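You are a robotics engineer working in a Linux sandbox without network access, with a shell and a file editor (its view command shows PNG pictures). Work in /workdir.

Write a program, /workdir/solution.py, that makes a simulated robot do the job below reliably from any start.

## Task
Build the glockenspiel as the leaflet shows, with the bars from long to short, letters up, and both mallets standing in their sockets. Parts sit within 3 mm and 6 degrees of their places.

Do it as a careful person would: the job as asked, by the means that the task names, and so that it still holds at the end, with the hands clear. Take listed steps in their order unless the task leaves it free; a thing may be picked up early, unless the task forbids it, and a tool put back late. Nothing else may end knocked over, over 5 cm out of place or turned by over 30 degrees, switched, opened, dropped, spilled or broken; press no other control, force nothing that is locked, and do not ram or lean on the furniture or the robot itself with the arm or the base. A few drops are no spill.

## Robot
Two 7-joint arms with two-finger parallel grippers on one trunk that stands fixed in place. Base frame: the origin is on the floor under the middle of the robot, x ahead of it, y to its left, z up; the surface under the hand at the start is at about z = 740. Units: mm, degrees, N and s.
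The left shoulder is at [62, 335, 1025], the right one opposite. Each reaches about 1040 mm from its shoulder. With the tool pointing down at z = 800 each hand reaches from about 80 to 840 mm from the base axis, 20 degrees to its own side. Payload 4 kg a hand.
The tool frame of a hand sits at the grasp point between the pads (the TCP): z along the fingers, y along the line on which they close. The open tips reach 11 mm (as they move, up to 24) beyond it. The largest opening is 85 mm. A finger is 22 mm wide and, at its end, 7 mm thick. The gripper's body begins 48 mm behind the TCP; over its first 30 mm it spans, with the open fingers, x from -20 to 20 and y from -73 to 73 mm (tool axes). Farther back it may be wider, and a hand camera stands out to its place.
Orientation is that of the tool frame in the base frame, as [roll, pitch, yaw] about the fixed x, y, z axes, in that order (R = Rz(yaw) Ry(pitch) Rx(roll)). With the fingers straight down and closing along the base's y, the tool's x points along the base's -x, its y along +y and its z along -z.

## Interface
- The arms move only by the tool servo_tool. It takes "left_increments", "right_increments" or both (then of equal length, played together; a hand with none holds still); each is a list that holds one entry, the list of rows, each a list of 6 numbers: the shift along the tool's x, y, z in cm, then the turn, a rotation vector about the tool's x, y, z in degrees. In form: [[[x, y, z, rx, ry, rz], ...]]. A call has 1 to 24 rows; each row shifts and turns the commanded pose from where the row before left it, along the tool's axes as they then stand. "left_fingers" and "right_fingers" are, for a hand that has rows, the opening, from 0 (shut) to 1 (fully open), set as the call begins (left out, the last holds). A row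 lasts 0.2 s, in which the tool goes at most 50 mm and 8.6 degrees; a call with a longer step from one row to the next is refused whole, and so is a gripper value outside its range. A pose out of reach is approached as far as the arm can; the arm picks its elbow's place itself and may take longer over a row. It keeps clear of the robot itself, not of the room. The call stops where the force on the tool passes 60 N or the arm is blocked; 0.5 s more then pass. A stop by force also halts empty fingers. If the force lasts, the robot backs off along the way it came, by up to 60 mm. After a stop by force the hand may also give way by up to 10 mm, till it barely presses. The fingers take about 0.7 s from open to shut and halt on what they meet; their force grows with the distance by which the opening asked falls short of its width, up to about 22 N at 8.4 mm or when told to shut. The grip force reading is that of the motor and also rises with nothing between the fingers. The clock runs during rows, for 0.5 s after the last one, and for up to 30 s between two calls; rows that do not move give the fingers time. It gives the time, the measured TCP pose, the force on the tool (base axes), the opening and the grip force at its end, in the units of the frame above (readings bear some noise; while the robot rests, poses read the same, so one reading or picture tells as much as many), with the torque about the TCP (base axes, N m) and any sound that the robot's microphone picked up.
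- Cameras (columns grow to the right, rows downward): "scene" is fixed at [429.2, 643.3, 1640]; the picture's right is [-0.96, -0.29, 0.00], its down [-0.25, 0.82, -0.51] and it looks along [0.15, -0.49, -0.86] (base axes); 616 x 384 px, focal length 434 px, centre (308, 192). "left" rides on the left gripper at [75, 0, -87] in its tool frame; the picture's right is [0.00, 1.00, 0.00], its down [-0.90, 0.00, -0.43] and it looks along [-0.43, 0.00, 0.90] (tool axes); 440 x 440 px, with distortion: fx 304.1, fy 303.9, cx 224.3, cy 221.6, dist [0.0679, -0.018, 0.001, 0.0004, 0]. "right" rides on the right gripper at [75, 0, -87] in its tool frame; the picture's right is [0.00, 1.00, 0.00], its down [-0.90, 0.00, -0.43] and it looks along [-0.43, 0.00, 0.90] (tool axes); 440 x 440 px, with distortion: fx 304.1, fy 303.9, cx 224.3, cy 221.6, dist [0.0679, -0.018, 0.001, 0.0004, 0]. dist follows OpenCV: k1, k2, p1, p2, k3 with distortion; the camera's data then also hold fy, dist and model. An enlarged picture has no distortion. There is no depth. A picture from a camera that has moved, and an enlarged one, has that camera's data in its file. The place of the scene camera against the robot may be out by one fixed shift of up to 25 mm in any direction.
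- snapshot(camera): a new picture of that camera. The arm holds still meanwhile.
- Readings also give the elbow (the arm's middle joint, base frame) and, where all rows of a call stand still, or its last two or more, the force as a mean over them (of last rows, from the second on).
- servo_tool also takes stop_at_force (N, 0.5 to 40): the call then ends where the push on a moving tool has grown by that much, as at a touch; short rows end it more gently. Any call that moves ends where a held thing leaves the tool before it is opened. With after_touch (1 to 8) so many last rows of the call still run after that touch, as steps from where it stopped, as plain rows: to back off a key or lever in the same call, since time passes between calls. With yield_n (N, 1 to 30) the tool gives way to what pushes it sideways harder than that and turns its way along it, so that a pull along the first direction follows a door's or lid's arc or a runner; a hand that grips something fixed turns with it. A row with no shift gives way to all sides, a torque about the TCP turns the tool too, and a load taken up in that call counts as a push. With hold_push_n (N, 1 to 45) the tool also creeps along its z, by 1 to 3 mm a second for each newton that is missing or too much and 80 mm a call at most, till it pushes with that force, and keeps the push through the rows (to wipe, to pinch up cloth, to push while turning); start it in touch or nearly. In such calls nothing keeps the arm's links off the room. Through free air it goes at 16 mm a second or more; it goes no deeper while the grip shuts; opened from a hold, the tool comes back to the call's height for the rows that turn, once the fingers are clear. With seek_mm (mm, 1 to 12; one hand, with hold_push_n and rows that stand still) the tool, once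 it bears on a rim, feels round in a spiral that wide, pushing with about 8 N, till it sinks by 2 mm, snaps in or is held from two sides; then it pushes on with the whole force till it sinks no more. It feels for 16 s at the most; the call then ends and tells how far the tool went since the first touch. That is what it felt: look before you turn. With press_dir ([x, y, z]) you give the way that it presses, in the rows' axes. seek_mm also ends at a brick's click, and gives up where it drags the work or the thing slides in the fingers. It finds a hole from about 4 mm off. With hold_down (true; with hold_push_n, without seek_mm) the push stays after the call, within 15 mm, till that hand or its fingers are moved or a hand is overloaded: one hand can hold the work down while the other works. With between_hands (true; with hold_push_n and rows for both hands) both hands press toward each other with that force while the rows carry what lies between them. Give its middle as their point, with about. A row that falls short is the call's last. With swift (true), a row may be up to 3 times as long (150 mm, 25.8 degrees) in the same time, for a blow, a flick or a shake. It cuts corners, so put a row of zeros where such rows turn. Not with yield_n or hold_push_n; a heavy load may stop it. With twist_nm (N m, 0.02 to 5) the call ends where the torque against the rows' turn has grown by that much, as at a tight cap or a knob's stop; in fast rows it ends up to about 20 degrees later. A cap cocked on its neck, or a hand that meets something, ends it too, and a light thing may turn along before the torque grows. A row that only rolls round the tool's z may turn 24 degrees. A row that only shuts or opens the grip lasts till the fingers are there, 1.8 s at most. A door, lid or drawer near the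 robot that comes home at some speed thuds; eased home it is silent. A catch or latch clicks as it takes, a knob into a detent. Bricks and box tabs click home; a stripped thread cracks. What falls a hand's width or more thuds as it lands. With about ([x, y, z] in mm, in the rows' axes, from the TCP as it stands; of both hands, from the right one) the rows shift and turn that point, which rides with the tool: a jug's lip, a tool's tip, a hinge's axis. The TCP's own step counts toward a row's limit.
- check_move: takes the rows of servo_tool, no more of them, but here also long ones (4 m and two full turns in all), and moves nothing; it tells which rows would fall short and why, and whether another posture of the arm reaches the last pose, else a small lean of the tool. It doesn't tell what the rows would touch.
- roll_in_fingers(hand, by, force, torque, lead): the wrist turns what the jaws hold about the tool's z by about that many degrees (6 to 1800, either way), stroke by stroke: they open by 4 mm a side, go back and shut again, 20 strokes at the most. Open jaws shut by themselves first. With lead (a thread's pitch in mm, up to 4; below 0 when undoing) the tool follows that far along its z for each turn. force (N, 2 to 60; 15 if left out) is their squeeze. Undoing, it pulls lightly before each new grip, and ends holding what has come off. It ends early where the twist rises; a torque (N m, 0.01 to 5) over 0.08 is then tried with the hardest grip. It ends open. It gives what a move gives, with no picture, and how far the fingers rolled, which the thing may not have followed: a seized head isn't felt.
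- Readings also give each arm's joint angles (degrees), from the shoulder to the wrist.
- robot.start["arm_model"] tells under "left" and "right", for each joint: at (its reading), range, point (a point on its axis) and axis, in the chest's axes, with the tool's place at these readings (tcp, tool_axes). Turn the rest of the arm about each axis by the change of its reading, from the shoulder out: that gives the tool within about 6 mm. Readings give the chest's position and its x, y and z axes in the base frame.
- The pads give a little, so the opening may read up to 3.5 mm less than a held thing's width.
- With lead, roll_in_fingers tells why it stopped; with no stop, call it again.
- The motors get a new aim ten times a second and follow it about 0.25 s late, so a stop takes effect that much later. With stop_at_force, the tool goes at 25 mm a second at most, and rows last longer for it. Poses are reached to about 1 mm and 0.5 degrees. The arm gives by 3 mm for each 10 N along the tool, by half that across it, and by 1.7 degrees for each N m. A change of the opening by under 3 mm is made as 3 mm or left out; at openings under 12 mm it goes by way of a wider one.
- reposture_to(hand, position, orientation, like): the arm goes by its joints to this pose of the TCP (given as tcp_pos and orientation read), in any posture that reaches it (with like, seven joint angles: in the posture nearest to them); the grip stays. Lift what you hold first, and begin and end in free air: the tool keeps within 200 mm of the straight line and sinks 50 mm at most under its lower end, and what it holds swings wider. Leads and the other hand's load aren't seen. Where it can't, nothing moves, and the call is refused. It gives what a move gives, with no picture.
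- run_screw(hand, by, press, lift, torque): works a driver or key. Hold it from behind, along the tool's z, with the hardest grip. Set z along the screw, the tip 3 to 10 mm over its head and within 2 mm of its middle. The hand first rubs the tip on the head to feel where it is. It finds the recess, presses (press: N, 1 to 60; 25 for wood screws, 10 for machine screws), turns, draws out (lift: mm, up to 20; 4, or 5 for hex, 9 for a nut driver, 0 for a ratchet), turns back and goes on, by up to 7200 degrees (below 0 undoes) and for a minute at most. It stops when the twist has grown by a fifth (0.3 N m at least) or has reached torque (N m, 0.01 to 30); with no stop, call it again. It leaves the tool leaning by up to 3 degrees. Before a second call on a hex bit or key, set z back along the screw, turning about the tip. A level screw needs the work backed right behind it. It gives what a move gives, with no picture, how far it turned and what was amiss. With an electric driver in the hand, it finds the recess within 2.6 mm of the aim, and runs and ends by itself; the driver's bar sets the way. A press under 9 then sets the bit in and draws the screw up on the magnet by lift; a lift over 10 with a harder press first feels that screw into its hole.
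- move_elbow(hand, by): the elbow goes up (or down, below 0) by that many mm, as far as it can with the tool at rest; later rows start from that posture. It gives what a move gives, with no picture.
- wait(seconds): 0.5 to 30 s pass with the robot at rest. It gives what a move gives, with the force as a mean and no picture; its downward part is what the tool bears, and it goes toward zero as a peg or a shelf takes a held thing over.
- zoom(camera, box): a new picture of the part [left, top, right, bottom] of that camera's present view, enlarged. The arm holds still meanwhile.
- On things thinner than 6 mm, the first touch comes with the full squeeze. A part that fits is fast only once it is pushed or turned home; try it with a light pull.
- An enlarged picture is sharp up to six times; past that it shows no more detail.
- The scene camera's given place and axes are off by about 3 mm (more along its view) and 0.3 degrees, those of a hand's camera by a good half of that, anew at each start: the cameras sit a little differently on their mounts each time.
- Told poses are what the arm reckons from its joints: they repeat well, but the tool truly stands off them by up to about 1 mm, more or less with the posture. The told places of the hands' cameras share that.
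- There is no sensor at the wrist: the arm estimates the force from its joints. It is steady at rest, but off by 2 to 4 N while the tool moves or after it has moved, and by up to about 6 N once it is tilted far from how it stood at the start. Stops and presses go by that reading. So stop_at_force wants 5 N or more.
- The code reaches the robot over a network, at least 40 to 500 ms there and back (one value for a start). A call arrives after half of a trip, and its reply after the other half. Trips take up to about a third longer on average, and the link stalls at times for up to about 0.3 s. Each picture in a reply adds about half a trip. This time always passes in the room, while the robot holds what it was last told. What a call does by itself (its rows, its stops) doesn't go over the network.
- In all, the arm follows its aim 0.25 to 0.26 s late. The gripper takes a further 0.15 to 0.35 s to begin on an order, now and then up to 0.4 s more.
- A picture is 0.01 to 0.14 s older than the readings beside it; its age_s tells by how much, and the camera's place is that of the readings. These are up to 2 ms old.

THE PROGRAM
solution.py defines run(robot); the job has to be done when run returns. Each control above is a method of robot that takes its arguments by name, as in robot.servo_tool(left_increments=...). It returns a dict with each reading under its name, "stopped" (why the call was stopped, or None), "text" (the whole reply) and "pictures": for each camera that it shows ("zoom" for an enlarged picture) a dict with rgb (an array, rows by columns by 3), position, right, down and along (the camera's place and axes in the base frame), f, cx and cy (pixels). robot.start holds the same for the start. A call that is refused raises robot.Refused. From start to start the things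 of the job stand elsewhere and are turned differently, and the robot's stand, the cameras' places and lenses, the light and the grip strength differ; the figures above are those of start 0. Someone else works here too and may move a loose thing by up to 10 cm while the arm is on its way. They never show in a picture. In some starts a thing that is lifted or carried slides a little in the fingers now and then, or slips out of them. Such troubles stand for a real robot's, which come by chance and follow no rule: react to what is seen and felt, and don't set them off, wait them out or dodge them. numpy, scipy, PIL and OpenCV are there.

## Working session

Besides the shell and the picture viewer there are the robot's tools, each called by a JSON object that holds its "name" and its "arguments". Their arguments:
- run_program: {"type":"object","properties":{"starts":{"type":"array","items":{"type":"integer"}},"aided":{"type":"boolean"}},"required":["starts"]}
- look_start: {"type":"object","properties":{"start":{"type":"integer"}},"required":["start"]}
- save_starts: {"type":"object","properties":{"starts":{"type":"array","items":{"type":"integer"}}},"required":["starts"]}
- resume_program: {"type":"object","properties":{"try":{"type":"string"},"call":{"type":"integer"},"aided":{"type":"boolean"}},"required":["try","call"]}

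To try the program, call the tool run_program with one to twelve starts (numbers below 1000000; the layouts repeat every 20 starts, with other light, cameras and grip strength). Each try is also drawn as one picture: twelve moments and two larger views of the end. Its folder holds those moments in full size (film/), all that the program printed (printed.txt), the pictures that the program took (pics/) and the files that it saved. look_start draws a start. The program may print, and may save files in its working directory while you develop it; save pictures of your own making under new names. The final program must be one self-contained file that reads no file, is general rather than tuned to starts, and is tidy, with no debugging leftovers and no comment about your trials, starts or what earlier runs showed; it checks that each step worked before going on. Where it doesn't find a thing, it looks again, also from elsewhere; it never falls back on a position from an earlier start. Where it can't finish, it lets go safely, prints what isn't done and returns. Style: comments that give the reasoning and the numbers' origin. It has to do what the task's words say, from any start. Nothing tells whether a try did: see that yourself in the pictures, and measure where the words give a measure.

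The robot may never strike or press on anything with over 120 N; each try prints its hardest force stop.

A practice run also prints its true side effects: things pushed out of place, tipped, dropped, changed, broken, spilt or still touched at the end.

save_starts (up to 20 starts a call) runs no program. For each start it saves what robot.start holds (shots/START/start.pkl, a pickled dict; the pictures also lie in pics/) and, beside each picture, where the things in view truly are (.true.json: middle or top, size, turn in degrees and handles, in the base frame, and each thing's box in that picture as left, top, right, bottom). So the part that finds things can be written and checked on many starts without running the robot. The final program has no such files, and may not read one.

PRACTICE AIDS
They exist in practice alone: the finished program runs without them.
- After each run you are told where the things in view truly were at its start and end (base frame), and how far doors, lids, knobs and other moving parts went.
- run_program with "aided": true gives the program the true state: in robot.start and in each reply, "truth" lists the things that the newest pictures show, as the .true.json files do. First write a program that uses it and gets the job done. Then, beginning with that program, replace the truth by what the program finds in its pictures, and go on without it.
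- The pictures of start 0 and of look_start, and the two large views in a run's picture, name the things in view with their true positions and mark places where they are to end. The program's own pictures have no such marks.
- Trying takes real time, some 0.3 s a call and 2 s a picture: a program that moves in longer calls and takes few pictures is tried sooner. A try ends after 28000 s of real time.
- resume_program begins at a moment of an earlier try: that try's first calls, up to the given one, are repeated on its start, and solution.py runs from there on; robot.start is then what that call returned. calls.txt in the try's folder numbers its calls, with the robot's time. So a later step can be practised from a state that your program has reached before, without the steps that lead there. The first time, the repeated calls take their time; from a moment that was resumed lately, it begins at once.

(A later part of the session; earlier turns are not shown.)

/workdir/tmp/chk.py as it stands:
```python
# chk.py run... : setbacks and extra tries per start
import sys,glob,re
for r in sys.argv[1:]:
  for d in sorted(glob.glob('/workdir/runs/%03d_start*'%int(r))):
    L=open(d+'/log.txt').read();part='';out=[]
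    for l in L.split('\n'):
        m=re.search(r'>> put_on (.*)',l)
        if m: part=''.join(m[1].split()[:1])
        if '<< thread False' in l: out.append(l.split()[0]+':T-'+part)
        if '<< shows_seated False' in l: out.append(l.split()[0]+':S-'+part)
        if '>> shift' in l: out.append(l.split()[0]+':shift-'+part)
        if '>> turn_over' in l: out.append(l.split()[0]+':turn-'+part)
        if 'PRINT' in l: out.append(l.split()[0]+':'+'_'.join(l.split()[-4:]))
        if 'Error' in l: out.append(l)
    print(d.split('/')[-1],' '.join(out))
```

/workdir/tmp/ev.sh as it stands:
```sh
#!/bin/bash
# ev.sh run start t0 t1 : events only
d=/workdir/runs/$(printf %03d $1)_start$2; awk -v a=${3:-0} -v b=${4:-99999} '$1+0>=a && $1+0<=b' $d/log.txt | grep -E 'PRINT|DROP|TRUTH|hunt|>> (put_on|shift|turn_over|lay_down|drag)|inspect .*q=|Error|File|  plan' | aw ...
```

{"name": "run_program", "arguments": {"starts": [86,87,88,89,90,91,92,93,94,95,96,97]}}

```text
start 86: the program ran to its end; ended at 662 s after 357 calls; force stops 0; side effects: none; picture: runs/044_start86/film.png
truly, at the start (base frame, mm): glockenspiel frame middle [494.0, 103.0, 763.0], turned 14.0 degrees; pin rail middle [507.0, -204.0, 768.0], turned -3.0 degrees; pin rail middle [504.0, -254.0, 768.0], turned -3.0 degrees; long red chime bar middle [574.0, 370.0, 756.0], turned -89.0 degrees; long orange chime bar middle [410.0, 367.0, 756.0], turned -89.0 degrees; long yellow chime bar middle [428.0, -147.0, 756.0], turned -93.0 degrees; long green chime bar middle [412.0, 267.0, 756.0], turned -89.0 degrees; teal chime bar middle [573.0, 470.0, 756.0], turned -89.0 degrees; blue chime bar middle [409.0, 467.0, 756.0], turned -89.0 degrees; purple chime bar middle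 [575.0, 270.0, 756.0], turned -89.0 degrees; short red chime bar middle [411.0, 317.0, 756.0], turned -89.0 degrees; short orange chime bar middle [573.0, 420.0, 756.0], turned -89.0 degrees; short yellow chime bar middle [409.0, 417.0, 756.0], turned -89.0 degrees; short green chime bar middle [575.0, 320.0, 756.0], turned -89.0 degrees; wooden mallet middle [498.0, -306.0, 757.0], turned -93.0 degrees; wooden mallet middle [495.0, -351.0, 757.0], turned -93.0 degrees
truly, at the end (base frame, mm): glockenspiel frame middle [492.0, 103.0, 763.0], turned 14.0 degrees; pin rail middle [504.0, 52.0, 784.0], turned 17.0 degrees; pin rail middle [490.0, 109.0, 784.0], turned 10.0 degrees; long red chime bar middle [377.0, 52.0, 786.0], turned 14.0 degrees; long orange chime bar middle [402.0, 57.0, 786.0], turned 14.0 degrees; long yellow chime bar middle [426.0, 63.0, 786.0], turned 13.0 degrees; long green chime bar middle [450.0, 69.0, 786.0], turned 14.0 degrees; teal chime bar middle [474.0, 74.0, 786.0], turned 13.0 degrees; blue chime bar middle [497.0, 81.0, 786.0], turned 14.0 degrees; purple chime bar middle [520.0, 87.0, 786.0], turned 14.0 degrees; short red chime bar middle [546.0, 91.0, 786.0], turned 14.0 degrees; short orange chime bar middle [568.0, 98.0, 786.0], turned 14.0 degrees; short yellow chime bar middle [593.0, 104.0, 786.0], turned 14.0 degrees; short green chime bar middle [617.0, 109.0, 786.0], turned 14.0 degrees; wooden mallet middle [564.0, 176.0, 834.0], turned -95.0 degrees; wooden mallet middle [603.0, 188.0, 834.0], turned -94.0 degrees
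The glockenspiel is built.

start 87: the program ran to its end; ended at 612 s after 363 calls; force stops 0; side effects: none; picture: runs/044_start87/film.png
truly, at the start (base frame, mm): glockenspiel frame middle [504.0, -47.0, 763.0], turned -36.0 degrees; pin rail middle [468.0, -329.0, 768.0], turned -7.0 degrees; pin rail middle [498.0, -373.0, 768.0], turned -8.0 degrees; long red chime bar middle [598.0, 271.0, 756.0], turned -90.0 degrees; long orange chime bar middle [434.0, 271.0, 756.0], turned -90.0 degrees; long yellow chime bar middle [430.0, -260.0, 756.0], turned -98.0 degrees; long green chime bar middle [434.0, 171.0, 756.0], turned -90.0 degrees; teal chime bar middle [598.0, 371.0, 756.0], turned -90.0 degrees; blue chime bar middle [434.0, 371.0, 756.0], turned -90.0 degrees; purple chime bar middle [598.0, 171.0, 756.0], turned -90.0 degrees; short red chime bar middle [434.0, 221.0, 756.0], turned -90.0 degrees; short orange chime bar middle [598.0, 321.0, 756.0], turned -90.0 degrees; short yellow chime bar middle [434.0, 321.0, 756.0], turned -90.0 degrees; short green chime bar middle [598.0, 221.0, 756.0], turned -90.0 degrees; wooden mallet middle [488.0, -424.0, 757.0], turned -98.0 degrees; wooden mallet middle [482.0, -469.0, 757.0], turned -98.0 degrees
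truly, at the end (base frame, mm): glockenspiel frame middle [504.0, -48.0, 763.0], turned -36.0 degrees; pin rail middle [473.0, -90.0, 784.0], turned 147.0 degrees; pin rail middle [507.0, -43.0, 784.0], turned 141.0 degrees; long red chime bar middle [391.0, 6.0, 786.0], turned -36.0 degrees; long orange chime bar middle [411.0, -9.0, 786.0], turned -36.0 degrees; long yellow chime bar middle [431.0, -23.0, 786.0], turned -36.0 degrees; long green chime bar middle [450.0, -37.0, 786.0], turned -36.0 degrees; teal chime bar middle [470.0, -52.0, 786.0], turned -37.0 degrees; blue chime bar middle [490.0, -66.0, 786.0], turned -36.0 degrees; purple chime bar middle [510.0, -80.0, 786.0], turned -36.0 degrees; short red chime bar middle [530.0, -95.0, 786.0], turned -36.0 degrees; short orange chime bar middle [550.0, -109.0, 786.0], turned -36.0 degrees; short yellow chime bar middle [569.0, -123.0, 786.0], turned -36.0 degrees; short green chime bar middle [590.0, -138.0, 786.0], turned -37.0 degrees; wooden mallet middle [603.0, -55.0, 834.0], turned 20.0 degrees; wooden mallet middle [640.0, -82.0, 834.0], turned 21.0 degrees
The glockenspiel is built.

start 88: the program ran to its end; ended at 747 s after 381 calls; force stops 0; side effects: none; picture: runs/044_start88/film.png
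truly, at the start (base frame, mm): glockenspiel frame middle [457.0, 106.0, 763.0], turned 77.0 degrees; pin rail middle [535.0, -162.0, 768.0], turned -1.0 degrees; pin rail middle [534.0, -212.0, 768.0], turned -1.0 degrees; long red chime bar middle [587.0, 419.0, 756.0], turned -90.0 degrees; long orange chime bar middle [423.0, 419.0, 756.0], turned -90.0 degrees; long yellow chime bar middle [454.0, -107.0, 756.0], turned -91.0 degrees; long green chime bar middle [423.0, 319.0, 756.0], turned -90.0 degrees; teal chime bar middle [587.0, 519.0, 756.0], turned -90.0 degrees; blue chime bar middle [423.0, 519.0, 756.0], turned -90.0 degrees; purple chime bar middle [587.0, 319.0, 756.0], turned -90.0 degrees; short red chime bar middle [423.0, 369.0, 756.0], turned -90.0 degrees; short orange chime bar middle [587.0, 469.0, 756.0], turned -90.0 degrees; short yellow chime bar middle [423.0, 469.0, 756.0], turned -90.0 degrees; short green chime bar middle [587.0, 369.0, 756.0], turned -90.0 degrees; wooden mallet middle [529.0, -264.0, 757.0], turned -91.0 degrees; wooden mallet middle [528.0, -309.0, 757.0], turned -91.0 degrees
truly, at the end (base frame, mm): glockenspiel frame middle [457.0, 105.0, 763.0], turned 77.0 degrees; pin rail middle [507.0, 93.0, 784.0], turned 80.0 degrees; pin rail middle [451.0, 107.0, 784.0], turned 74.0 degrees; long red chime bar middle [452.0, -20.0, 786.0], turned 77.0 degrees; long orange chime bar middle [457.0, 4.0, 786.0], turned 77.0 degrees; long yellow chime bar middle [464.0, 29.0, 786.0], turned 77.0 degrees; long green chime bar middle [468.0, 52.0, 786.0], turned 77.0 degrees; teal chime bar middle [474.0, 76.0, 786.0], turned 77.0 degrees; blue chime bar middle [479.0, 100.0, 786.0], turned 76.0 degrees; purple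 chime bar middle [484.0, 124.0, 786.0], turned 77.0 degrees; short red chime bar middle [490.0, 147.0, 786.0], turned 77.0 degrees; short orange chime bar middle [496.0, 171.0, 786.0], turned 77.0 degrees; short yellow chime bar middle [501.0, 195.0, 786.0], turned 76.0 degrees; short green chime bar middle [506.0, 220.0, 786.0], turned 77.0 degrees; wooden mallet middle [424.0, 201.0, 834.0], turned 44.0 degrees; wooden mallet middle [432.0, 244.0, 834.0], turned 43.0 degrees
The glockenspiel is built.

start 89: the program ran to its end; ended at 663 s after 365 calls; force stops 0; side effects: none; picture: runs/044_start89/film.png
truly, at the start (base frame, mm): glockenspiel frame middle [394.0, -106.0, 763.0], turned 179.0 degrees; pin rail middle [401.0, -317.0, 768.0], turned 3.0 degrees; pin rail middle [403.0, -367.0, 768.0], turned 3.0 degrees; long red chime bar middle [500.0, 264.0, 756.0], turned -89.0 degrees; long orange chime bar middle [336.0, 259.0, 756.0], turned -89.0 degrees; long yellow chime bar middle [317.0, -268.0, 756.0], turned -87.0 degrees; long green chime bar middle [338.0, 160.0, 756.0], turned -89.0 degrees; teal chime bar middle [497.0, 364.0, 756.0], turned -89.0 degrees; blue chime bar middle [333.0, 359.0, 756.0], turned -89.0 degrees; purple chime bar middle [502.0, 164.0, 756.0], turned -89.0 degrees; short red chime bar middle [337.0, 209.0, 756.0], turned -89.0 degrees; short orange chime bar middle [498.0, 314.0, 756.0], turned -89.0 degrees; short yellow chime bar middle [334.0, 309.0, 756.0], turned -89.0 degrees; short green chime bar middle [501.0, 214.0, 756.0], turned -89.0 degrees; wooden mallet middle [403.0, -420.0, 757.0], turned -87.0 degrees; wooden mallet middle [405.0, -465.0, 757.0], turned -87.0 degrees
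truly, at the end (base frame, mm): glockenspiel frame middle [394.0, -106.0, 763.0], turned 178.0 degrees; pin rail middle [396.0, -54.0, 784.0], turned 2.0 degrees; pin rail middle [394.0, -112.0, 784.0], turned -5.0 degrees; long red chime bar middle [517.0, -87.0, 786.0], turned 178.0 degrees; long orange chime bar middle [493.0, -87.0, 786.0], turned 178.0 degrees; long yellow chime bar middle [468.0, -86.0, 786.0], turned 179.0 degrees; long green chime bar middle [444.0, -85.0, 786.0], turned 178.0 degrees; teal chime bar middle [419.0, -84.0, 786.0], turned 178.0 degrees; blue chime bar middle [395.0, -83.0, 786.0], turned 179.0 degrees; purple chime bar middle [370.0, -83.0, 786.0], turned 178.0 degrees; short red chime bar middle [346.0, -82.0, 786.0], turned 178.0 degrees; short orange chime bar middle [321.0, -82.0, 786.0], turned 178.0 degrees; short yellow chime bar middle [297.0, -81.0, 786.0], turned 179.0 degrees; short green chime bar middle [272.0, -80.0, 786.0], turned 178.0 degrees; wooden mallet middle [263.0, -156.0, 834.0], turned 40.0 degrees; wooden mallet middle [308.0, -159.0, 834.0], turned 24.0 degrees
The glockenspiel is built.

start 90: the program ran to its end; ended at 720 s after 388 calls; force stops 0; side effects: none; picture: runs/044_start90/film.png
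truly, at the start (base frame, mm): glockenspiel frame middle [499.0, -63.0, 763.0], turned 96.0 degrees; pin rail middle [428.0, -324.0, 768.0], turned 1.0 degrees; pin rail middle [429.0, -374.0, 768.0], turned 1.0 degrees; long red chime bar middle [545.0, 261.0, 756.0], turned -88.0 degrees; long orange chime bar middle [381.0, 256.0, 756.0], turned -88.0 degrees; long yellow chime bar middle [345.0, -273.0, 756.0], turned -89.0 degrees; long green chime bar middle [384.0, 156.0, 756.0], turned -88.0 degrees; teal chime bar middle [541.0, 361.0, 756.0], turned -88.0 degrees; blue chime bar middle [378.0, 356.0, 756.0], turned -88.0 degrees; purple chime bar middle [548.0, 161.0, 756.0], turned -88.0 degrees; short red chime bar middle [382.0, 206.0, 756.0], turned -88.0 degrees; short orange chime bar middle [543.0, 311.0, 756.0], turned -88.0 degrees; short yellow chime bar middle [379.0, 306.0, 756.0], turned -88.0 degrees; short green chime bar middle [546.0, 211.0, 756.0], turned -88.0 degrees; wooden mallet middle [427.0, -426.0, 757.0], turned -89.0 degrees; wooden mallet middle [428.0, -471.0, 757.0], turned -89.0 degrees
truly, at the end (base frame, mm): glockenspiel frame middle [497.0, -61.0, 763.0], turned 97.0 degrees; pin rail middle [490.0, -62.0, 784.0], turned 93.0 degrees; pin rail middle [548.0, -56.0, 784.0], turned 100.0 degrees; long red chime bar middle [533.0, -181.0, 786.0], turned 96.0 degrees; long orange chime bar middle [531.0, -156.0, 786.0], turned 96.0 degrees; long yellow chime bar middle [527.0, -132.0, 786.0], turned 96.0 degrees; long green chime bar middle [525.0, -107.0, 786.0], turned 96.0 degrees; teal chime bar middle [521.0, -83.0, 786.0], turned 96.0 degrees; blue chime bar middle [519.0, -59.0, 786.0], turned 97.0 degrees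; purple chime bar middle [516.0, -34.0, 786.0], turned 96.0 degrees; short red chime bar middle [514.0, -10.0, 786.0], turned 96.0 degrees; short orange chime bar middle [510.0, 14.0, 786.0], turned 96.0 degrees; short yellow chime bar middle [508.0, 38.0, 786.0], turned 96.0 degrees; short green chime bar middle [506.0, 63.0, 786.0], turned 96.0 degrees; wooden mallet middle [430.0, 16.0, 834.0], turned 33.0 degrees; wooden mallet middle [427.0, 61.0, 834.0], turned 49.0 degrees
the 115 mm green bar slipped out of the fingers
The glockenspiel is built.

start 91: the program ran to its end; ended at 740 s after 370 calls; force stops 0; side effects: none; picture: runs/044_start91/film.png
truly, at the start (base frame, mm): glockenspiel frame middle [437.0, 47.0, 763.0], turned 120.0 degrees; pin rail middle [484.0, -219.0, 768.0], turned 176.0 degrees; pin rail middle [436.0, -273.0, 768.0], turned 0.0 degrees; long red chime bar middle [537.0, 368.0, 756.0], turned -93.0 degrees; long orange chime bar middle [373.0, 376.0, 756.0], turned -93.0 degrees; long yellow chime bar middle [355.0, -169.0, 756.0], turned -90.0 degrees; long green chime bar middle [368.0, 277.0, 756.0], turned -93.0 degrees; teal chime bar middle [542.0, 468.0, 756.0], turned -93.0 degrees; blue chime bar middle [378.0, 476.0, 756.0], turned -93.0 degrees; purple chime bar middle [532.0, 268.0, 756.0], turned -93.0 degrees; short red chime bar middle [370.0, 326.0, 756.0], turned -93.0 degrees; short orange chime bar middle [539.0, 418.0, 756.0], turned -93.0 degrees; short yellow chime bar middle [375.0, 426.0, 756.0], turned -93.0 degrees; short green chime bar middle [534.0, 318.0, 756.0], turned -93.0 degrees; wooden mallet middle [433.0, -325.0, 757.0], turned -90.0 degrees; wooden mallet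 middle [433.0, -370.0, 757.0], turned -90.0 degrees
truly, at the end (base frame, mm): glockenspiel frame middle [437.0, 48.0, 763.0], turned 120.0 degrees; pin rail middle [482.0, 74.0, 784.0], turned 123.0 degrees; pin rail middle [432.0, 45.0, 784.0], turned 117.0 degrees; long red chime bar middle [518.0, -47.0, 786.0], turned 120.0 degrees; long orange chime bar middle [507.0, -25.0, 786.0], turned 120.0 degrees; long yellow chime bar middle [494.0, -4.0, 786.0], turned 120.0 degrees; long green chime bar middle [481.0, 18.0, 786.0], turned 120.0 degrees; teal chime bar middle [469.0, 38.0, 786.0], turned 120.0 degrees; blue chime bar middle [457.0, 59.0, 786.0], turned 120.0 degrees; purple chime bar middle [445.0, 81.0, 786.0], turned 121.0 degrees; short red chime bar middle [432.0, 101.0, 786.0], turned 120.0 degrees; short orange chime bar middle [420.0, 123.0, 786.0], turned 121.0 degrees; short yellow chime bar middle [407.0, 144.0, 786.0], turned 121.0 degrees; short green chime bar middle [395.0, 165.0, 786.0], turned 121.0 degrees; wooden mallet middle [347.0, 93.0, 834.0], turned 56.0 degrees; wooden mallet middle [324.0, 131.0, 834.0], turned 57.0 degrees
The glockenspiel is built.

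start 92: the program ran to its end; ended at 676 s after 365 calls; force stops 0; side effects: none; picture: runs/044_start92/film.png
truly, at the start (base frame, mm): glockenspiel frame middle [501.0, -58.0, 763.0], turned -2.0 degrees; pin rail middle [515.0, -313.0, 768.0], turned 3.0 degrees; pin rail middle [518.0, -363.0, 768.0], turned 3.0 degrees; long red chime bar middle [570.0, 260.0, 756.0], turned -93.0 degrees; long orange chime bar middle [407.0, 268.0, 756.0], turned -93.0 degrees; long yellow chime bar middle [431.0, -265.0, 756.0], turned -87.0 degrees; long green chime bar middle [401.0, 168.0, 756.0], turned -93.0 degrees; teal chime bar middle [575.0, 360.0, 756.0], turned -93.0 degrees; blue chime bar middle [412.0, 368.0, 756.0], turned -93.0 degrees; purple chime bar middle [565.0, 160.0, 756.0], turned -93.0 degrees; short red chime bar middle [404.0, 218.0, 756.0], turned -93.0 degrees; short orange chime bar middle [573.0, 310.0, 756.0], turned -93.0 degrees; short yellow chime bar middle [409.0, 318.0, 756.0], turned -93.0 degrees; short green chime bar middle [568.0, 210.0, 756.0], turned -93.0 degrees; wooden mallet middle [519.0, -416.0, 757.0], turned -87.0 degrees; wooden mallet middle [521.0, -460.0, 757.0], turned -87.0 degrees
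truly, at the end (base frame, mm): glockenspiel frame middle [503.0, -60.0, 763.0], turned -2.0 degrees; pin rail middle [501.0, -111.0, 784.0], turned 1.0 degrees; pin rail middle [503.0, -53.0, 784.0], turned -5.0 degrees; long red chime bar middle [380.0, -78.0, 786.0], turned -3.0 degrees; long orange chime bar middle [404.0, -78.0, 786.0], turned -2.0 degrees; long yellow chime bar middle [429.0, -79.0, 786.0], turned -2.0 degrees; long green chime bar middle [453.0, -81.0, 786.0], turned -3.0 degrees; teal chime bar middle [478.0, -81.0, 786.0], turned -2.0 degrees; blue chime bar middle [503.0, -82.0, 786.0], turned -2.0 degrees; purple chime bar middle [526.0, -84.0, 786.0], turned -2.0 degrees; short red chime bar middle [551.0, -85.0, 786.0], turned -2.0 degrees; short orange chime bar middle [576.0, -85.0, 786.0], turned -2.0 degrees; short yellow chime bar middle [600.0, -86.0, 786.0], turned -3.0 degrees; wooden mallet middle [635.0, -9.0, 834.0], turned -126.0 degrees; wooden mallet middle [591.0, -8.0, 834.0], turned 24.0 degrees; rail and mallet board middle [518.0, -361.0, 748.0], turned -87.0 degrees
The glockenspiel is built.

start 93: the program ran to its end; ended at 845 s after 453 calls; force stops 0; side effects: none; picture: runs/044_start93/film.png
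truly, at the start (base frame, mm): glockenspiel frame middle [374.0, -63.0, 763.0], turned -121.0 degrees; pin rail middle [383.0, -325.0, 768.0], turned 0.0 degrees; pin rail middle [383.0, -375.0, 768.0], turned 0.0 degrees; long red chime bar middle [476.0, 269.0, 756.0], turned -87.0 degrees; long orange chime bar middle [312.0, 259.0, 756.0], turned -87.0 degrees; long yellow chime bar middle [301.0, -272.0, 756.0], turned -90.0 degrees; long green chime bar middle [318.0, 159.0, 756.0], turned -87.0 degrees; teal chime bar middle [470.0, 369.0, 756.0], turned -87.0 degrees; blue chime bar middle [306.0, 359.0, 756.0], turned -87.0 degrees; purple chime bar middle [482.0, 169.0, 756.0], turned -87.0 degrees; short red chime bar middle [315.0, 209.0, 756.0], turned -87.0 degrees; short orange chime bar middle [473.0, 319.0, 756.0], turned -87.0 degrees; short yellow chime bar middle [309.0, 309.0, 756.0], turned -87.0 degrees; short green chime bar middle [479.0, 219.0, 756.0], turned -87.0 degrees; wooden mallet middle [381.0, -427.0, 757.0], turned -90.0 degrees; wooden mallet middle [381.0, -472.0, 757.0], turned -90.0 degrees
truly, at the end (base frame, mm): glockenspiel frame middle [375.0, -61.0, 763.0], turned -121.0 degrees; pin rail middle [331.0, -34.0, 784.0], turned 62.0 degrees; pin rail middle [380.0, -65.0, 784.0], turned 55.0 degrees; long red chime bar middle [419.0, 55.0, 786.0], turned -121.0 degrees; long orange chime bar middle [407.0, 34.0, 786.0], turned -121.0 degrees; long yellow chime bar middle [395.0, 13.0, 786.0], turned -122.0 degrees; long green chime bar middle [381.0, -8.0, 786.0], turned -122.0 degrees; teal chime bar middle [368.0, -29.0, 786.0], turned -122.0 degrees; blue chime bar middle [356.0, -49.0, 786.0], turned -122.0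 degrees; purple chime bar middle [342.0, -71.0, 786.0], turned -122.0 degrees; short red chime bar middle [330.0, -91.0, 786.0], turned -121.0 degrees; short orange chime bar middle [318.0, -112.0, 786.0], turned -122.0 degrees; short yellow chime bar middle [305.0, -134.0, 786.0], turned -121.0 degrees; short green chime bar middle [291.0, -155.0, 786.0], turned -122.0 degrees; wooden mallet middle [353.0, -200.0, 834.0], turned 77.0 degrees; wooden mallet middle [378.0, -165.0, 834.0], turned 9.0 degrees
the 105 mm blue bar cannot be moved to a free spot
the 105 mm blue bar slipped out of the fingers
the fingers missed the mallet
The glockenspiel is built.

start 94: the program ran to its end; ended at 842 s after 446 calls; force stops 0; side effects: none; picture: runs/044_start94/film.png
truly, at the start (base frame, mm): glockenspiel frame middle [633.0, -32.0, 763.0], turned -169.0 degrees; pin rail middle [629.0, -212.0, 747.0], turned 3.0 degrees; pin rail middle [629.0, -360.0, 768.0], turned 4.0 degrees; long red chime bar middle [687.0, 265.0, 756.0], turned -90.0 degrees; long orange chime bar middle [523.0, 265.0, 756.0], turned -90.0 degrees; long yellow chime bar middle [539.0, -263.0, 756.0], turned -86.0 degrees; long green chime bar middle [523.0, 165.0, 756.0], turned -90.0 degrees; teal chime bar middle [687.0, 365.0, 756.0], turned -90.0 degrees; blue chime bar middle [523.0, 365.0, 756.0], turned -90.0 degrees; purple chime bar middle [687.0, 165.0, 756.0], turned -90.0 degrees; short red chime bar middle [523.0, 215.0, 756.0], turned -90.0 degrees; short orange chime bar middle [687.0, 315.0, 756.0], turned -90.0 degrees; short yellow chime bar middle [523.0, 315.0, 756.0], turned -90.0 degrees; short green chime bar middle [687.0, 215.0,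 756.0], turned -90.0 degrees; wooden mallet middle [629.0, -412.0, 757.0], turned -86.0 degrees; wooden mallet middle [633.0, -457.0, 757.0], turned -86.0 degrees
truly, at the end (base frame, mm): glockenspiel frame middle [634.0, -32.0, 763.0], turned -170.0 degrees; pin rail middle [636.0, -38.0, 784.0], turned -173.0 degrees; pin rail middle [625.0, 19.0, 784.0], turned 14.0 degrees; long red chime bar middle [751.0, 12.0, 786.0], turned -170.0 degrees; long orange chime bar middle [727.0, 8.0, 786.0], turned -170.0 degrees; long yellow chime bar middle [703.0, 3.0, 786.0], turned -169.0 degrees; long green chime bar middle [679.0, 0.0, 786.0], turned -170.0 degrees; teal chime bar middle [655.0, -6.0, 786.0], turned -169.0 degrees; blue chime bar middle [631.0, -10.0, 786.0], turned -170.0 degrees; purple chime bar middle [606.0, -14.0, 786.0], turned -170.0 degrees; short red chime bar middle [582.0, -18.0, 786.0], turned -170.0 degrees; short orange chime bar middle [558.0, -23.0, 786.0], turned -170.0 degrees; short yellow chime bar middle [534.0, -28.0, 786.0], turned -170.0 degrees; short green chime bar middle [510.0, -32.0, 786.0], turned -169.0 degrees; wooden mallet middle [517.0, -107.0, 834.0], turned -143.0 degrees; wooden mallet middle [560.0, -102.0, 834.0], turned -144.0 degrees
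the pin rail slipped out of the fingers
the 110 mm teal bar slipped out of the fingers
The glockenspiel is built.

start 95: the program ran to its end; ended at 792 s after 373 calls; force stops 0; side effects: none; picture: runs/044_start95/film.png
truly, at the start (base frame, mm): glockenspiel frame middle [572.0, -10.0, 763.0], turned -180.0 degrees; pin rail middle [550.0, -256.0, 768.0], turned 10.0 degrees; pin rail middle [559.0, -306.0, 768.0], turned 10.0 degrees; long red chime bar middle [648.0, 314.0, 756.0], turned -91.0 degrees; long orange chime bar middle [485.0, 318.0, 756.0], turned -91.0 degrees; long yellow chime bar middle [460.0, -219.0, 756.0], turned -80.0 degrees; long green chime bar middle [482.0, 218.0, 756.0], turned -91.0 degrees; teal chime bar middle [651.0, 414.0, 756.0], turned -91.0 degrees; blue chime bar middle [487.0, 418.0, 756.0], turned -91.0 degrees; purple chime bar middle [646.0, 214.0, 756.0], turned -91.0 degrees; short red chime bar middle [483.0, 268.0, 756.0], turned -91.0 degrees; short orange chime bar middle [650.0, 364.0, 756.0], turned -91.0 degrees; short yellow chime bar middle [486.0, 368.0, 756.0], turned -91.0 degrees; short green chime bar middle [647.0, 264.0, 756.0], turned -91.0 degrees; wooden mallet middle [566.0, -358.0, 757.0], turned -80.0 degrees; wooden mallet middle [574.0, -402.0, 757.0], turned -80.0 degrees
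truly, at the end (base frame, mm): glockenspiel frame middle [572.0, -10.0, 763.0], turned -180.0 degrees; pin rail middle [572.0, 41.0, 784.0], turned 3.0 degrees; pin rail middle [572.0, -17.0, 784.0], turned -3.0 degrees; long red chime bar middle [695.0, 12.0, 786.0], turned -180.0 degrees; long orange chime bar middle [670.0, 12.0, 786.0], turned 180.0 degrees; long yellow chime bar middle [646.0, 13.0, 786.0], turned -180.0 degrees; long green chime bar middle [622.0, 12.0, 786.0], turned -180.0 degrees; teal chime bar middle [597.0, 12.0, 786.0], turned -180.0 degrees; blue chime bar middle [573.0, 12.0, 786.0], turned -180.0 degrees; purple chime bar middle [549.0, 12.0, 786.0], turned -180.0 degrees; short red chime bar middle [523.0, 12.0, 786.0], turned 180.0 degrees; short orange chime bar middle [499.0, 12.0, 786.0], turned -180.0 degrees; short yellow chime bar middle [475.0, 11.0, 786.0], turned -180.0 degrees; short green chime bar middle [450.0, 11.0, 786.0], turned 180.0 degrees; wooden mallet middle [489.0, -66.0, 834.0], turned -139.0 degrees; wooden mallet middle [440.0, -66.0, 834.0], turned -139.0 degrees
The glockenspiel is built.

start 96: the program ran to its end; ended at 777 s after 359 calls; force stops 0; side effects: none; picture: runs/044_start96/film.png
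truly, at the start (base frame, mm): glockenspiel frame middle [523.0, -27.0, 763.0], turned -154.0 degrees; pin rail middle [512.0, -301.0, 768.0], turned -6.0 degrees; pin rail middle [507.0, -351.0, 768.0], turned -6.0 degrees; long red chime bar middle [587.0, 265.0, 756.0], turned -90.0 degrees; long orange chime bar middle [423.0, 265.0, 756.0], turned -90.0 degrees; long yellow chime bar middle [436.0, -240.0, 756.0], turned -96.0 degrees; long green chime bar middle [423.0, 165.0, 756.0], turned -90.0 degrees; teal chime bar middle [587.0, 365.0, 756.0], turned -90.0 degrees; blue chime bar middle [423.0, 365.0, 756.0], turned -90.0 degrees; purple chime bar middle [587.0, 165.0, 756.0], turned -90.0 degrees; short red chime bar middle [423.0, 215.0, 756.0], turned -90.0 degrees; short orange chime bar middle [587.0, 315.0, 756.0], turned -90.0 degrees; short yellow chime bar middle [423.0, 315.0, 756.0], turned -90.0 degrees; short green chime bar middle [587.0, 215.0, 756.0], turned -90.0 degrees; wooden mallet middle [499.0, -403.0, 757.0], turned -96.0 degrees; wooden mallet middle [494.0, -447.0, 757.0], turned -96.0 degrees
truly, at the end (base frame, mm): glockenspiel frame middle [524.0, -28.0, 763.0], turned -154.0 degrees; pin rail middle [501.0, 18.0, 784.0], turned 29.0 degrees; pin rail middle [527.0, -34.0, 784.0], turned 23.0 degrees; long red chime bar middle [624.0, 46.0, 786.0], turned -154.0 degrees; long orange chime bar middle [602.0, 35.0, 786.0], turned -154.0 degrees; long yellow chime bar middle [581.0, 24.0, 786.0], turned -153.0 degrees; long green chime bar middle [559.0, 14.0, 786.0], turned -154.0 degrees; teal chime bar middle [536.0, 3.0, 786.0], turned -154.0 degrees; blue chime bar middle [515.0, -8.0, 786.0], turned -153.0 degrees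; purple chime bar middle [493.0, -18.0, 786.0], turned -154.0 degrees; short red chime bar middle [471.0, -30.0, 786.0], turned -154.0 degrees; short orange chime bar middle [449.0, -41.0, 786.0], turned -154.0 degrees; short yellow chime bar middle [427.0, -52.0, 786.0], turned -154.0 degrees; short green chime bar middle [404.0, -63.0, 786.0], turned -154.0 degrees; wooden mallet middle [470.0, -116.0, 834.0], turned -142.0 degrees; wooden mallet middle [434.0, -137.0, 834.0], turned -142.0 degrees
The glockenspiel is built.

start 97: the program ran to its end; ended at 634 s after 364 calls; force stops 0; side effects: none; picture: runs/044_start97/film.png
truly, at the start (base frame, mm): glockenspiel frame middle [485.0, 106.0, 763.0], turned 1.0 degrees; pin rail middle [434.0, -193.0, 768.0], turned -170.0 degrees; pin rail middle [461.0, -255.0, 768.0], turned 6.0 degrees; long red chime bar middle [527.0, 362.0, 756.0], turned -93.0 degrees; long orange chime bar middle [363.0, 370.0, 756.0], turned -93.0 degrees; long yellow chime bar middle [368.0, -161.0, 756.0], turned -84.0 degrees; long green chime bar middle [358.0, 270.0, 756.0], turned -93.0 degrees; teal chime bar middle [531.0, 462.0, 756.0], turned -93.0 degrees; blue chime bar middle [367.0, 470.0, 756.0], turned -93.0 degrees; purple chime bar middle [522.0, 262.0, 756.0], turned -93.0 degrees; short red chime bar middle [361.0, 320.0, 756.0], turned -93.0 degrees; short orange chime bar middle [529.0, 412.0, 756.0], turned -93.0 degrees; short yellow chime bar middle [365.0, 420.0, 756.0], turned -93.0 degrees; short green chime bar middle [524.0, 312.0, 756.0], turned -93.0 degrees; wooden mallet middle [464.0, -307.0, 757.0], turned -84.0 degrees; wooden mallet middle [468.0, -352.0,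 757.0], turned -84.0 degrees
truly, at the end (base frame, mm): glockenspiel frame middle [486.0, 105.0, 763.0], turned 1.0 degrees; pin rail middle [486.0, 111.0, 784.0], turned 178.0 degrees; pin rail middle [487.0, 53.0, 784.0], turned 4.0 degrees; long red chime bar middle [363.0, 80.0, 786.0], turned 1.0 degrees; long orange chime bar middle [388.0, 80.0, 786.0], turned 1.0 degrees; long yellow chime bar middle [412.0, 81.0, 786.0], turned 0.0 degrees; long green chime bar middle [437.0, 82.0, 786.0], turned 1.0 degrees; teal chime bar middle [462.0, 82.0, 786.0], turned 1.0 degrees; blue chime bar middle [486.0, 82.0, 786.0], turned 1.0 degrees; purple chime bar middle [511.0, 83.0, 786.0], turned 1.0 degrees; short red chime bar middle [535.0, 82.0, 786.0], turned 1.0 degrees; short orange chime bar middle [559.0, 84.0, 786.0], turned 1.0 degrees; short yellow chime bar middle [584.0, 83.0, 786.0], turned 1.0 degrees; short green chime bar middle [608.0, 84.0, 786.0], turned 1.0 degrees; wooden mallet middle [613.0, 162.0, 834.0], turned -93.0 degrees; wooden mallet middle [571.0, 161.0, 834.0], turned 28.0 degrees
truly, parts that move: closet door slides from 0 (shut) to 880 (open) mm: 880 at the start, 880 to 880 on the way, 880 at the end
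The glockenspiel is built.
```

```bash
cd /workdir; python3 tmp/chk.py 44; tmp/ev.sh 44 93 300 845 170 | grep -v plan; cat tmp/off.py; head -3 tmp/e37.txt
```

```text
044_start86 657:The_glockenspiel_is_built.
044_start87 608:The_glockenspiel_is_built.
044_start88 741:The_glockenspiel_is_built.
044_start89 658:The_glockenspiel_is_built.
044_start90 292:out_of_the_fingers 716:The_glockenspiel_is_built.
044_start91 734:The_glockenspiel_is_built.
044_start92 671:The_glockenspiel_is_built.
044_start93 379:shift-105 388:to_a_free_spot 424:out_of_the_fingers 471:shift-105 721:fingers_missed_the_mallet 734:shift-mallet 841:The_glockenspiel_is_built.
044_start94 31:shift-pin 107:out_of_the_fingers 136:shift-pin 528:out_of_the_fingers 762:T-mallet 839:The_glockenspiel_is_built.
044_start95 352:T-115 450:T-105 786:The_glockenspiel_is_built.
044_start96 770:The_glockenspiel_is_built.
044_start97 629:The_glockenspiel_is_built.
 307 >> put_on 110 mm teal bar 
 316 fit 36 inspect 110 mm teal bar q=1.00 [469.4 368.7 753.8|-0.0 -0.0 3.3]
 342 >> put_on 105 mm blue bar 
 350 hunt [41, 42] 105 mm blue bar
 355 hunt [43, 44] 105 mm blue bar
 366 hunt [45, 46] 105 mm blue bar
 371 hunt [47, 48] 105 mm blue bar
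 379 hunt [49, 50] 105 mm blue bar 0.60 [285.0 355.5 766.3|-8.6 35.3 174.4]
 379 >> shift 105 mm blue bar 
 388 PRINT the 105 mm blue bar cannot be
 404 hunt [54, 55] 105 mm blue bar 1.00 [304.8 361.6 754.7|0.0 0.0 3.3] 1.00 [304.8 361.6 754.9|0.0 0.0 3.3] 1.00 [304.9 361.6 754.7|0.0 0.0 3.3]
 417 fit 56 inspect 105 mm blue bar q=1.00 [305.9 358.9 755.0|-0.6 -0.9 3.4]
 424 PRINT the 105 mm blue bar slipped out of the fingers
 439 hunt [58, 59] 105 mm blue bar
 453 hunt [60, 61] 105 mm blue bar
 471 hunt [62, 63] 105 mm blue bar 0.71 [307.4 358.5 754.4|0.0 0.0 3.5] 0.71 [307.4 358.6 753.9|0.0 0.0 3.5] 0.71 [307.4 358.5 754.2|0.0 0.0 3.5]
 471 >> shift 105 mm blue bar 
 481 fit 64 inspect 105 mm blue bar q=0.91 [305.9 359.0 754.9|-0.2 -0.9 3.6]
 489 >> lay_down left 
 507 fit 65 inspect 105 mm blue bar q=0.93 [327.4 160.1 754.1|0.0 -0.0 3.6]
 529 >> put_on 100 mm purple bar 
 533 fit 70 inspect 100 mm purple bar q=0.93 [486.0 168.9 753.9|-0.0 -0.0 3.3]
 558 >> put_on 95 mm red bar 
 562 fit 75 inspect 95 mm red bar q=1.00 [319.2 208.6 753.9|-0.0 -0.0 3.3]
 584 >> put_on 90 mm orange bar 
 591 fit 80 inspect 90 mm orange bar q=0.98 [472.5 318.5 754.0|0.0 -0.0 3.3]
 616 >> put_on 85 mm yellow bar 
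 620 fit 85 inspect 85 mm yellow bar q=1.00 [308.7 308.9 754.0|-0.0 -0.0 3.3]
 645 >> put_on 80 mm green bar 
 650 fit 90 inspect 80 mm green bar q=0.95 [478.4 218.9 753.4|-0.0 -0.0 3.3]
 676 >> put_on mallet 
 714 fit 95 inspect mallet q=1.00 [397.7 -427.2 756.1|-0.0 -0.0 0.0]
 721 PRINT the fingers missed the mallet
 734 hunt [97, 98] mallet 1.00 [398.6 -472.2 755.1|0.0 0.0 0.1] 1.00 [408.2 -353.3 755.4|0.0 0.0 -22.7]
 734 >> shift mallet 
 743 fit 99 inspect mallet q=1.00 [398.2 -472.5 757.9|-0.6 -0.8 0.0]
 751 >> lay_down right 
 762 fit 100 inspect mallet q=1.00 [397.4 -427.6 756.2|0.0 -0.0 -0.2]
 795 >> put_on mallet 
 805 fit 107 inspect mallet q=1.00 [407.2 -355.5 756.3|-0.0 -0.0 -22.5]
 841 PRINT The glockenspiel is built.
# off.py: offsets of bars and mallets against a frame pose fitted to all listed parts
import numpy as np
from scipy.optimize import least_squares
def R(a): a=np.radians(a); return np.array([[np.cos(a),-np.sin(a)],[np.sin(a),np.cos(a)]])
def go(name,fr,rails,bars,mal):
    def res(p):
        r=[(p[:2]+R(p[2])@(0,22.6)-fr[:2])]
        for q in rails: r.append(min((p[:2]+R(p[2])@(0,s*28.98)-q for s in(1,-1)),key=np.linalg.norm))
        for q in bars:
            l=R(-p[2])@(np.array(q)-p[:2]); r.append(l-(np.round(l[0]/24.5)*24.5,0))
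        return np.r_[np.concatenate(r),(p[2]-fr[2])*1.5]
    p=least_squares(res,np.r_[np.array(fr[:2])-R(fr[2])@(0,22.6),fr[2]]).x
    b=res(p)[:-1].reshape(-1,2)
    m=[min((R(-p[2])@(np.array(q)-p[:2])-(x,77.5) for x in(85.15,129.85)),key=np.linalg.norm) for q in mal]
    print(name,'bars',len(bars),'worst %.1f'%np.linalg.norm(b,axis=1).max(),'mallets',*['(%.1f %.1f)=%.1f'%(*v,np.linalg.norm(v)) for v in m]); return m
def pairs(s): return np.array(s.split(),float).reshape(-1,2)
if __name__=='__main__':
    import sys; M=[]
    for l in open(sys.argv[1]):
        n,f,r,b,m=l.split('|'); M+=go(n,np.array(f.split(),float),pairs(r),pairs(b),pairs(m))
    M=np.array(M);print('mean',M.mean(0),'rms',np.sqrt((M**2).sum(1).mean()))
64|607 -65 4|607 -59 611 -117|487 -96 511 -94 536 -92 560 -91 585 -90 609 -88 633 -86 658 -85 682 -84 707 -82 731 -80|691 -4 733 -2
65|506 56 54|548 26 501 60|525 42 539 63 553 83 568 103 582 123 595 143|537 193 512 156
66|492 103 13|504 52 490 109|378 52 402 58 425 63 449 69 473 74 497 81 521 86 545 92 568 97 592 104 616 109|605 187 562 178
```

```bash
cd /workdir && python3 tmp/ov.py 44/93 .8 4 41 42 45 49 54 58 60 62; sed -n 30,43p src/1_parts.py; awk '$1>=340 && $1<=480' runs/044_start93/log.txt | grep -E ' look | locate' | cut -c1-130 | head -40
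```

```text
RAIL_Y = NODE * 105                             # half the rails' distance under the middle bar

# Hue (degrees), its tolerance, and the ranges of saturation and brightness, once the table is white.
COLOURS = {
    'red': (1, 9, (.42, 1.1), (.1, 9)), 'orange': (26, 8, (.64, 1.1), (.2, 9)),
    'yellow': (49, 9, (.55, 1.1), (.2, 9)), 'green': (125, 22, (.33, 1.1), (.12, 9)),
    'teal': (184, 15, (.42, 1.1), (.12, 9)), 'blue': (222, 13, (.42, 1.1), (.12, 9)),
    'purple': (267, 20, (.33, 1.1), (.12, 9)), 'pale': (36, 14, (.13, .5), (.3, 9)),
    'brown': (15, 16, (.14, .75), (.08, .52)), 'dark': (0, 999, (-1, 2), (-1, .24)),
    'vivid': (0, 999, (.27, 1.1), (.1, 9)),
}
# Mixes of red, green and blue that fall off outwards at an edge; all zero stands for any change.
WARM, DARK, LIGHT, ANY = (.7, 0, -.7), (-.58, -.58, -.58), (.58, .58, .58), (0, 0, 0)

  342 look 40 left [342.3 -13.7 850.5|180.0 0.1 -31.5] 60.0
  348 look 41 left [478.9 0.6 1045.6|179.8 -0.1 0.2] 84.8
  350 look 42 left [478.4 -100.5 1044.3|-179.8 0.1 0.0] 84.8
  353 look 43 left [565.8 0.6 1036.0|-179.8 -14.9 0.0] 84.8
  355 look 44 left [565.3 -100.8 1035.2|-179.9 -15.1 0.0] 84.8
  364 look 45 right [479.7 -299.9 1044.9|179.9 0.1 0.0] 84.8
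  366 look 46 right [479.0 -400.1 1045.5|180.0 0.0 -0.1] 84.8
  369 look 47 right [639.3 -300.0 1044.8|179.9 0.2 -0.1] 84.8
  371 look 48 right [639.4 -400.3 1045.0|180.0 0.0 -0.1] 84.8
  377 look 49 left [479.9 329.7 1045.7|-179.8 0.1 -0.2] 84.8
  379 look 50 left [479.3 229.9 1045.7|-179.8 0.1 -0.1] 84.8
  386 look 51 left [315.2 -0.8 1045.6|-179.8 0.1 -0.1] 84.8
  388 look 52 left [435.8 -0.4 1045.5|179.8 0.0 -0.1] 84.8
  390 look 53 left [355.3 -49.6 1045.9|179.8 -0.1 -0.1] 84.8
  402 look 54 right [345.1 249.8 1018.7|179.9 -25.3 120.2] 84.8
  404 look 55 right [259.1 200.0 1019.2|179.9 -25.3 120.1] 84.8
  417 look 56 left [306.4 361.8 842.2|179.8 10.0 3.4] 34.5
  429 look 57 left [354.2 -49.4 1046.8|179.9 0.1 -0.1] 84.8
  436 look 58 left [344.5 423.8 1035.1|-179.9 -15.2 -119.8] 84.8
  439 look 59 left [431.5 373.3 1036.0|-179.8 -15.0 -120.2] 84.8
  451 look 60 left [308.0 238.4 1018.7|179.8 -25.0 90.1] 84.8
  453 look 61 left [407.8 237.9 1018.0|179.9 -25.0 90.0] 84.8
  469 look 62 left [367.1 394.4 1035.4|179.8 -14.9 -120.0] 84.8
  471 look 63 left [453.6 344.0 1035.6|179.8 -14.9 -119.9] 84.8
```

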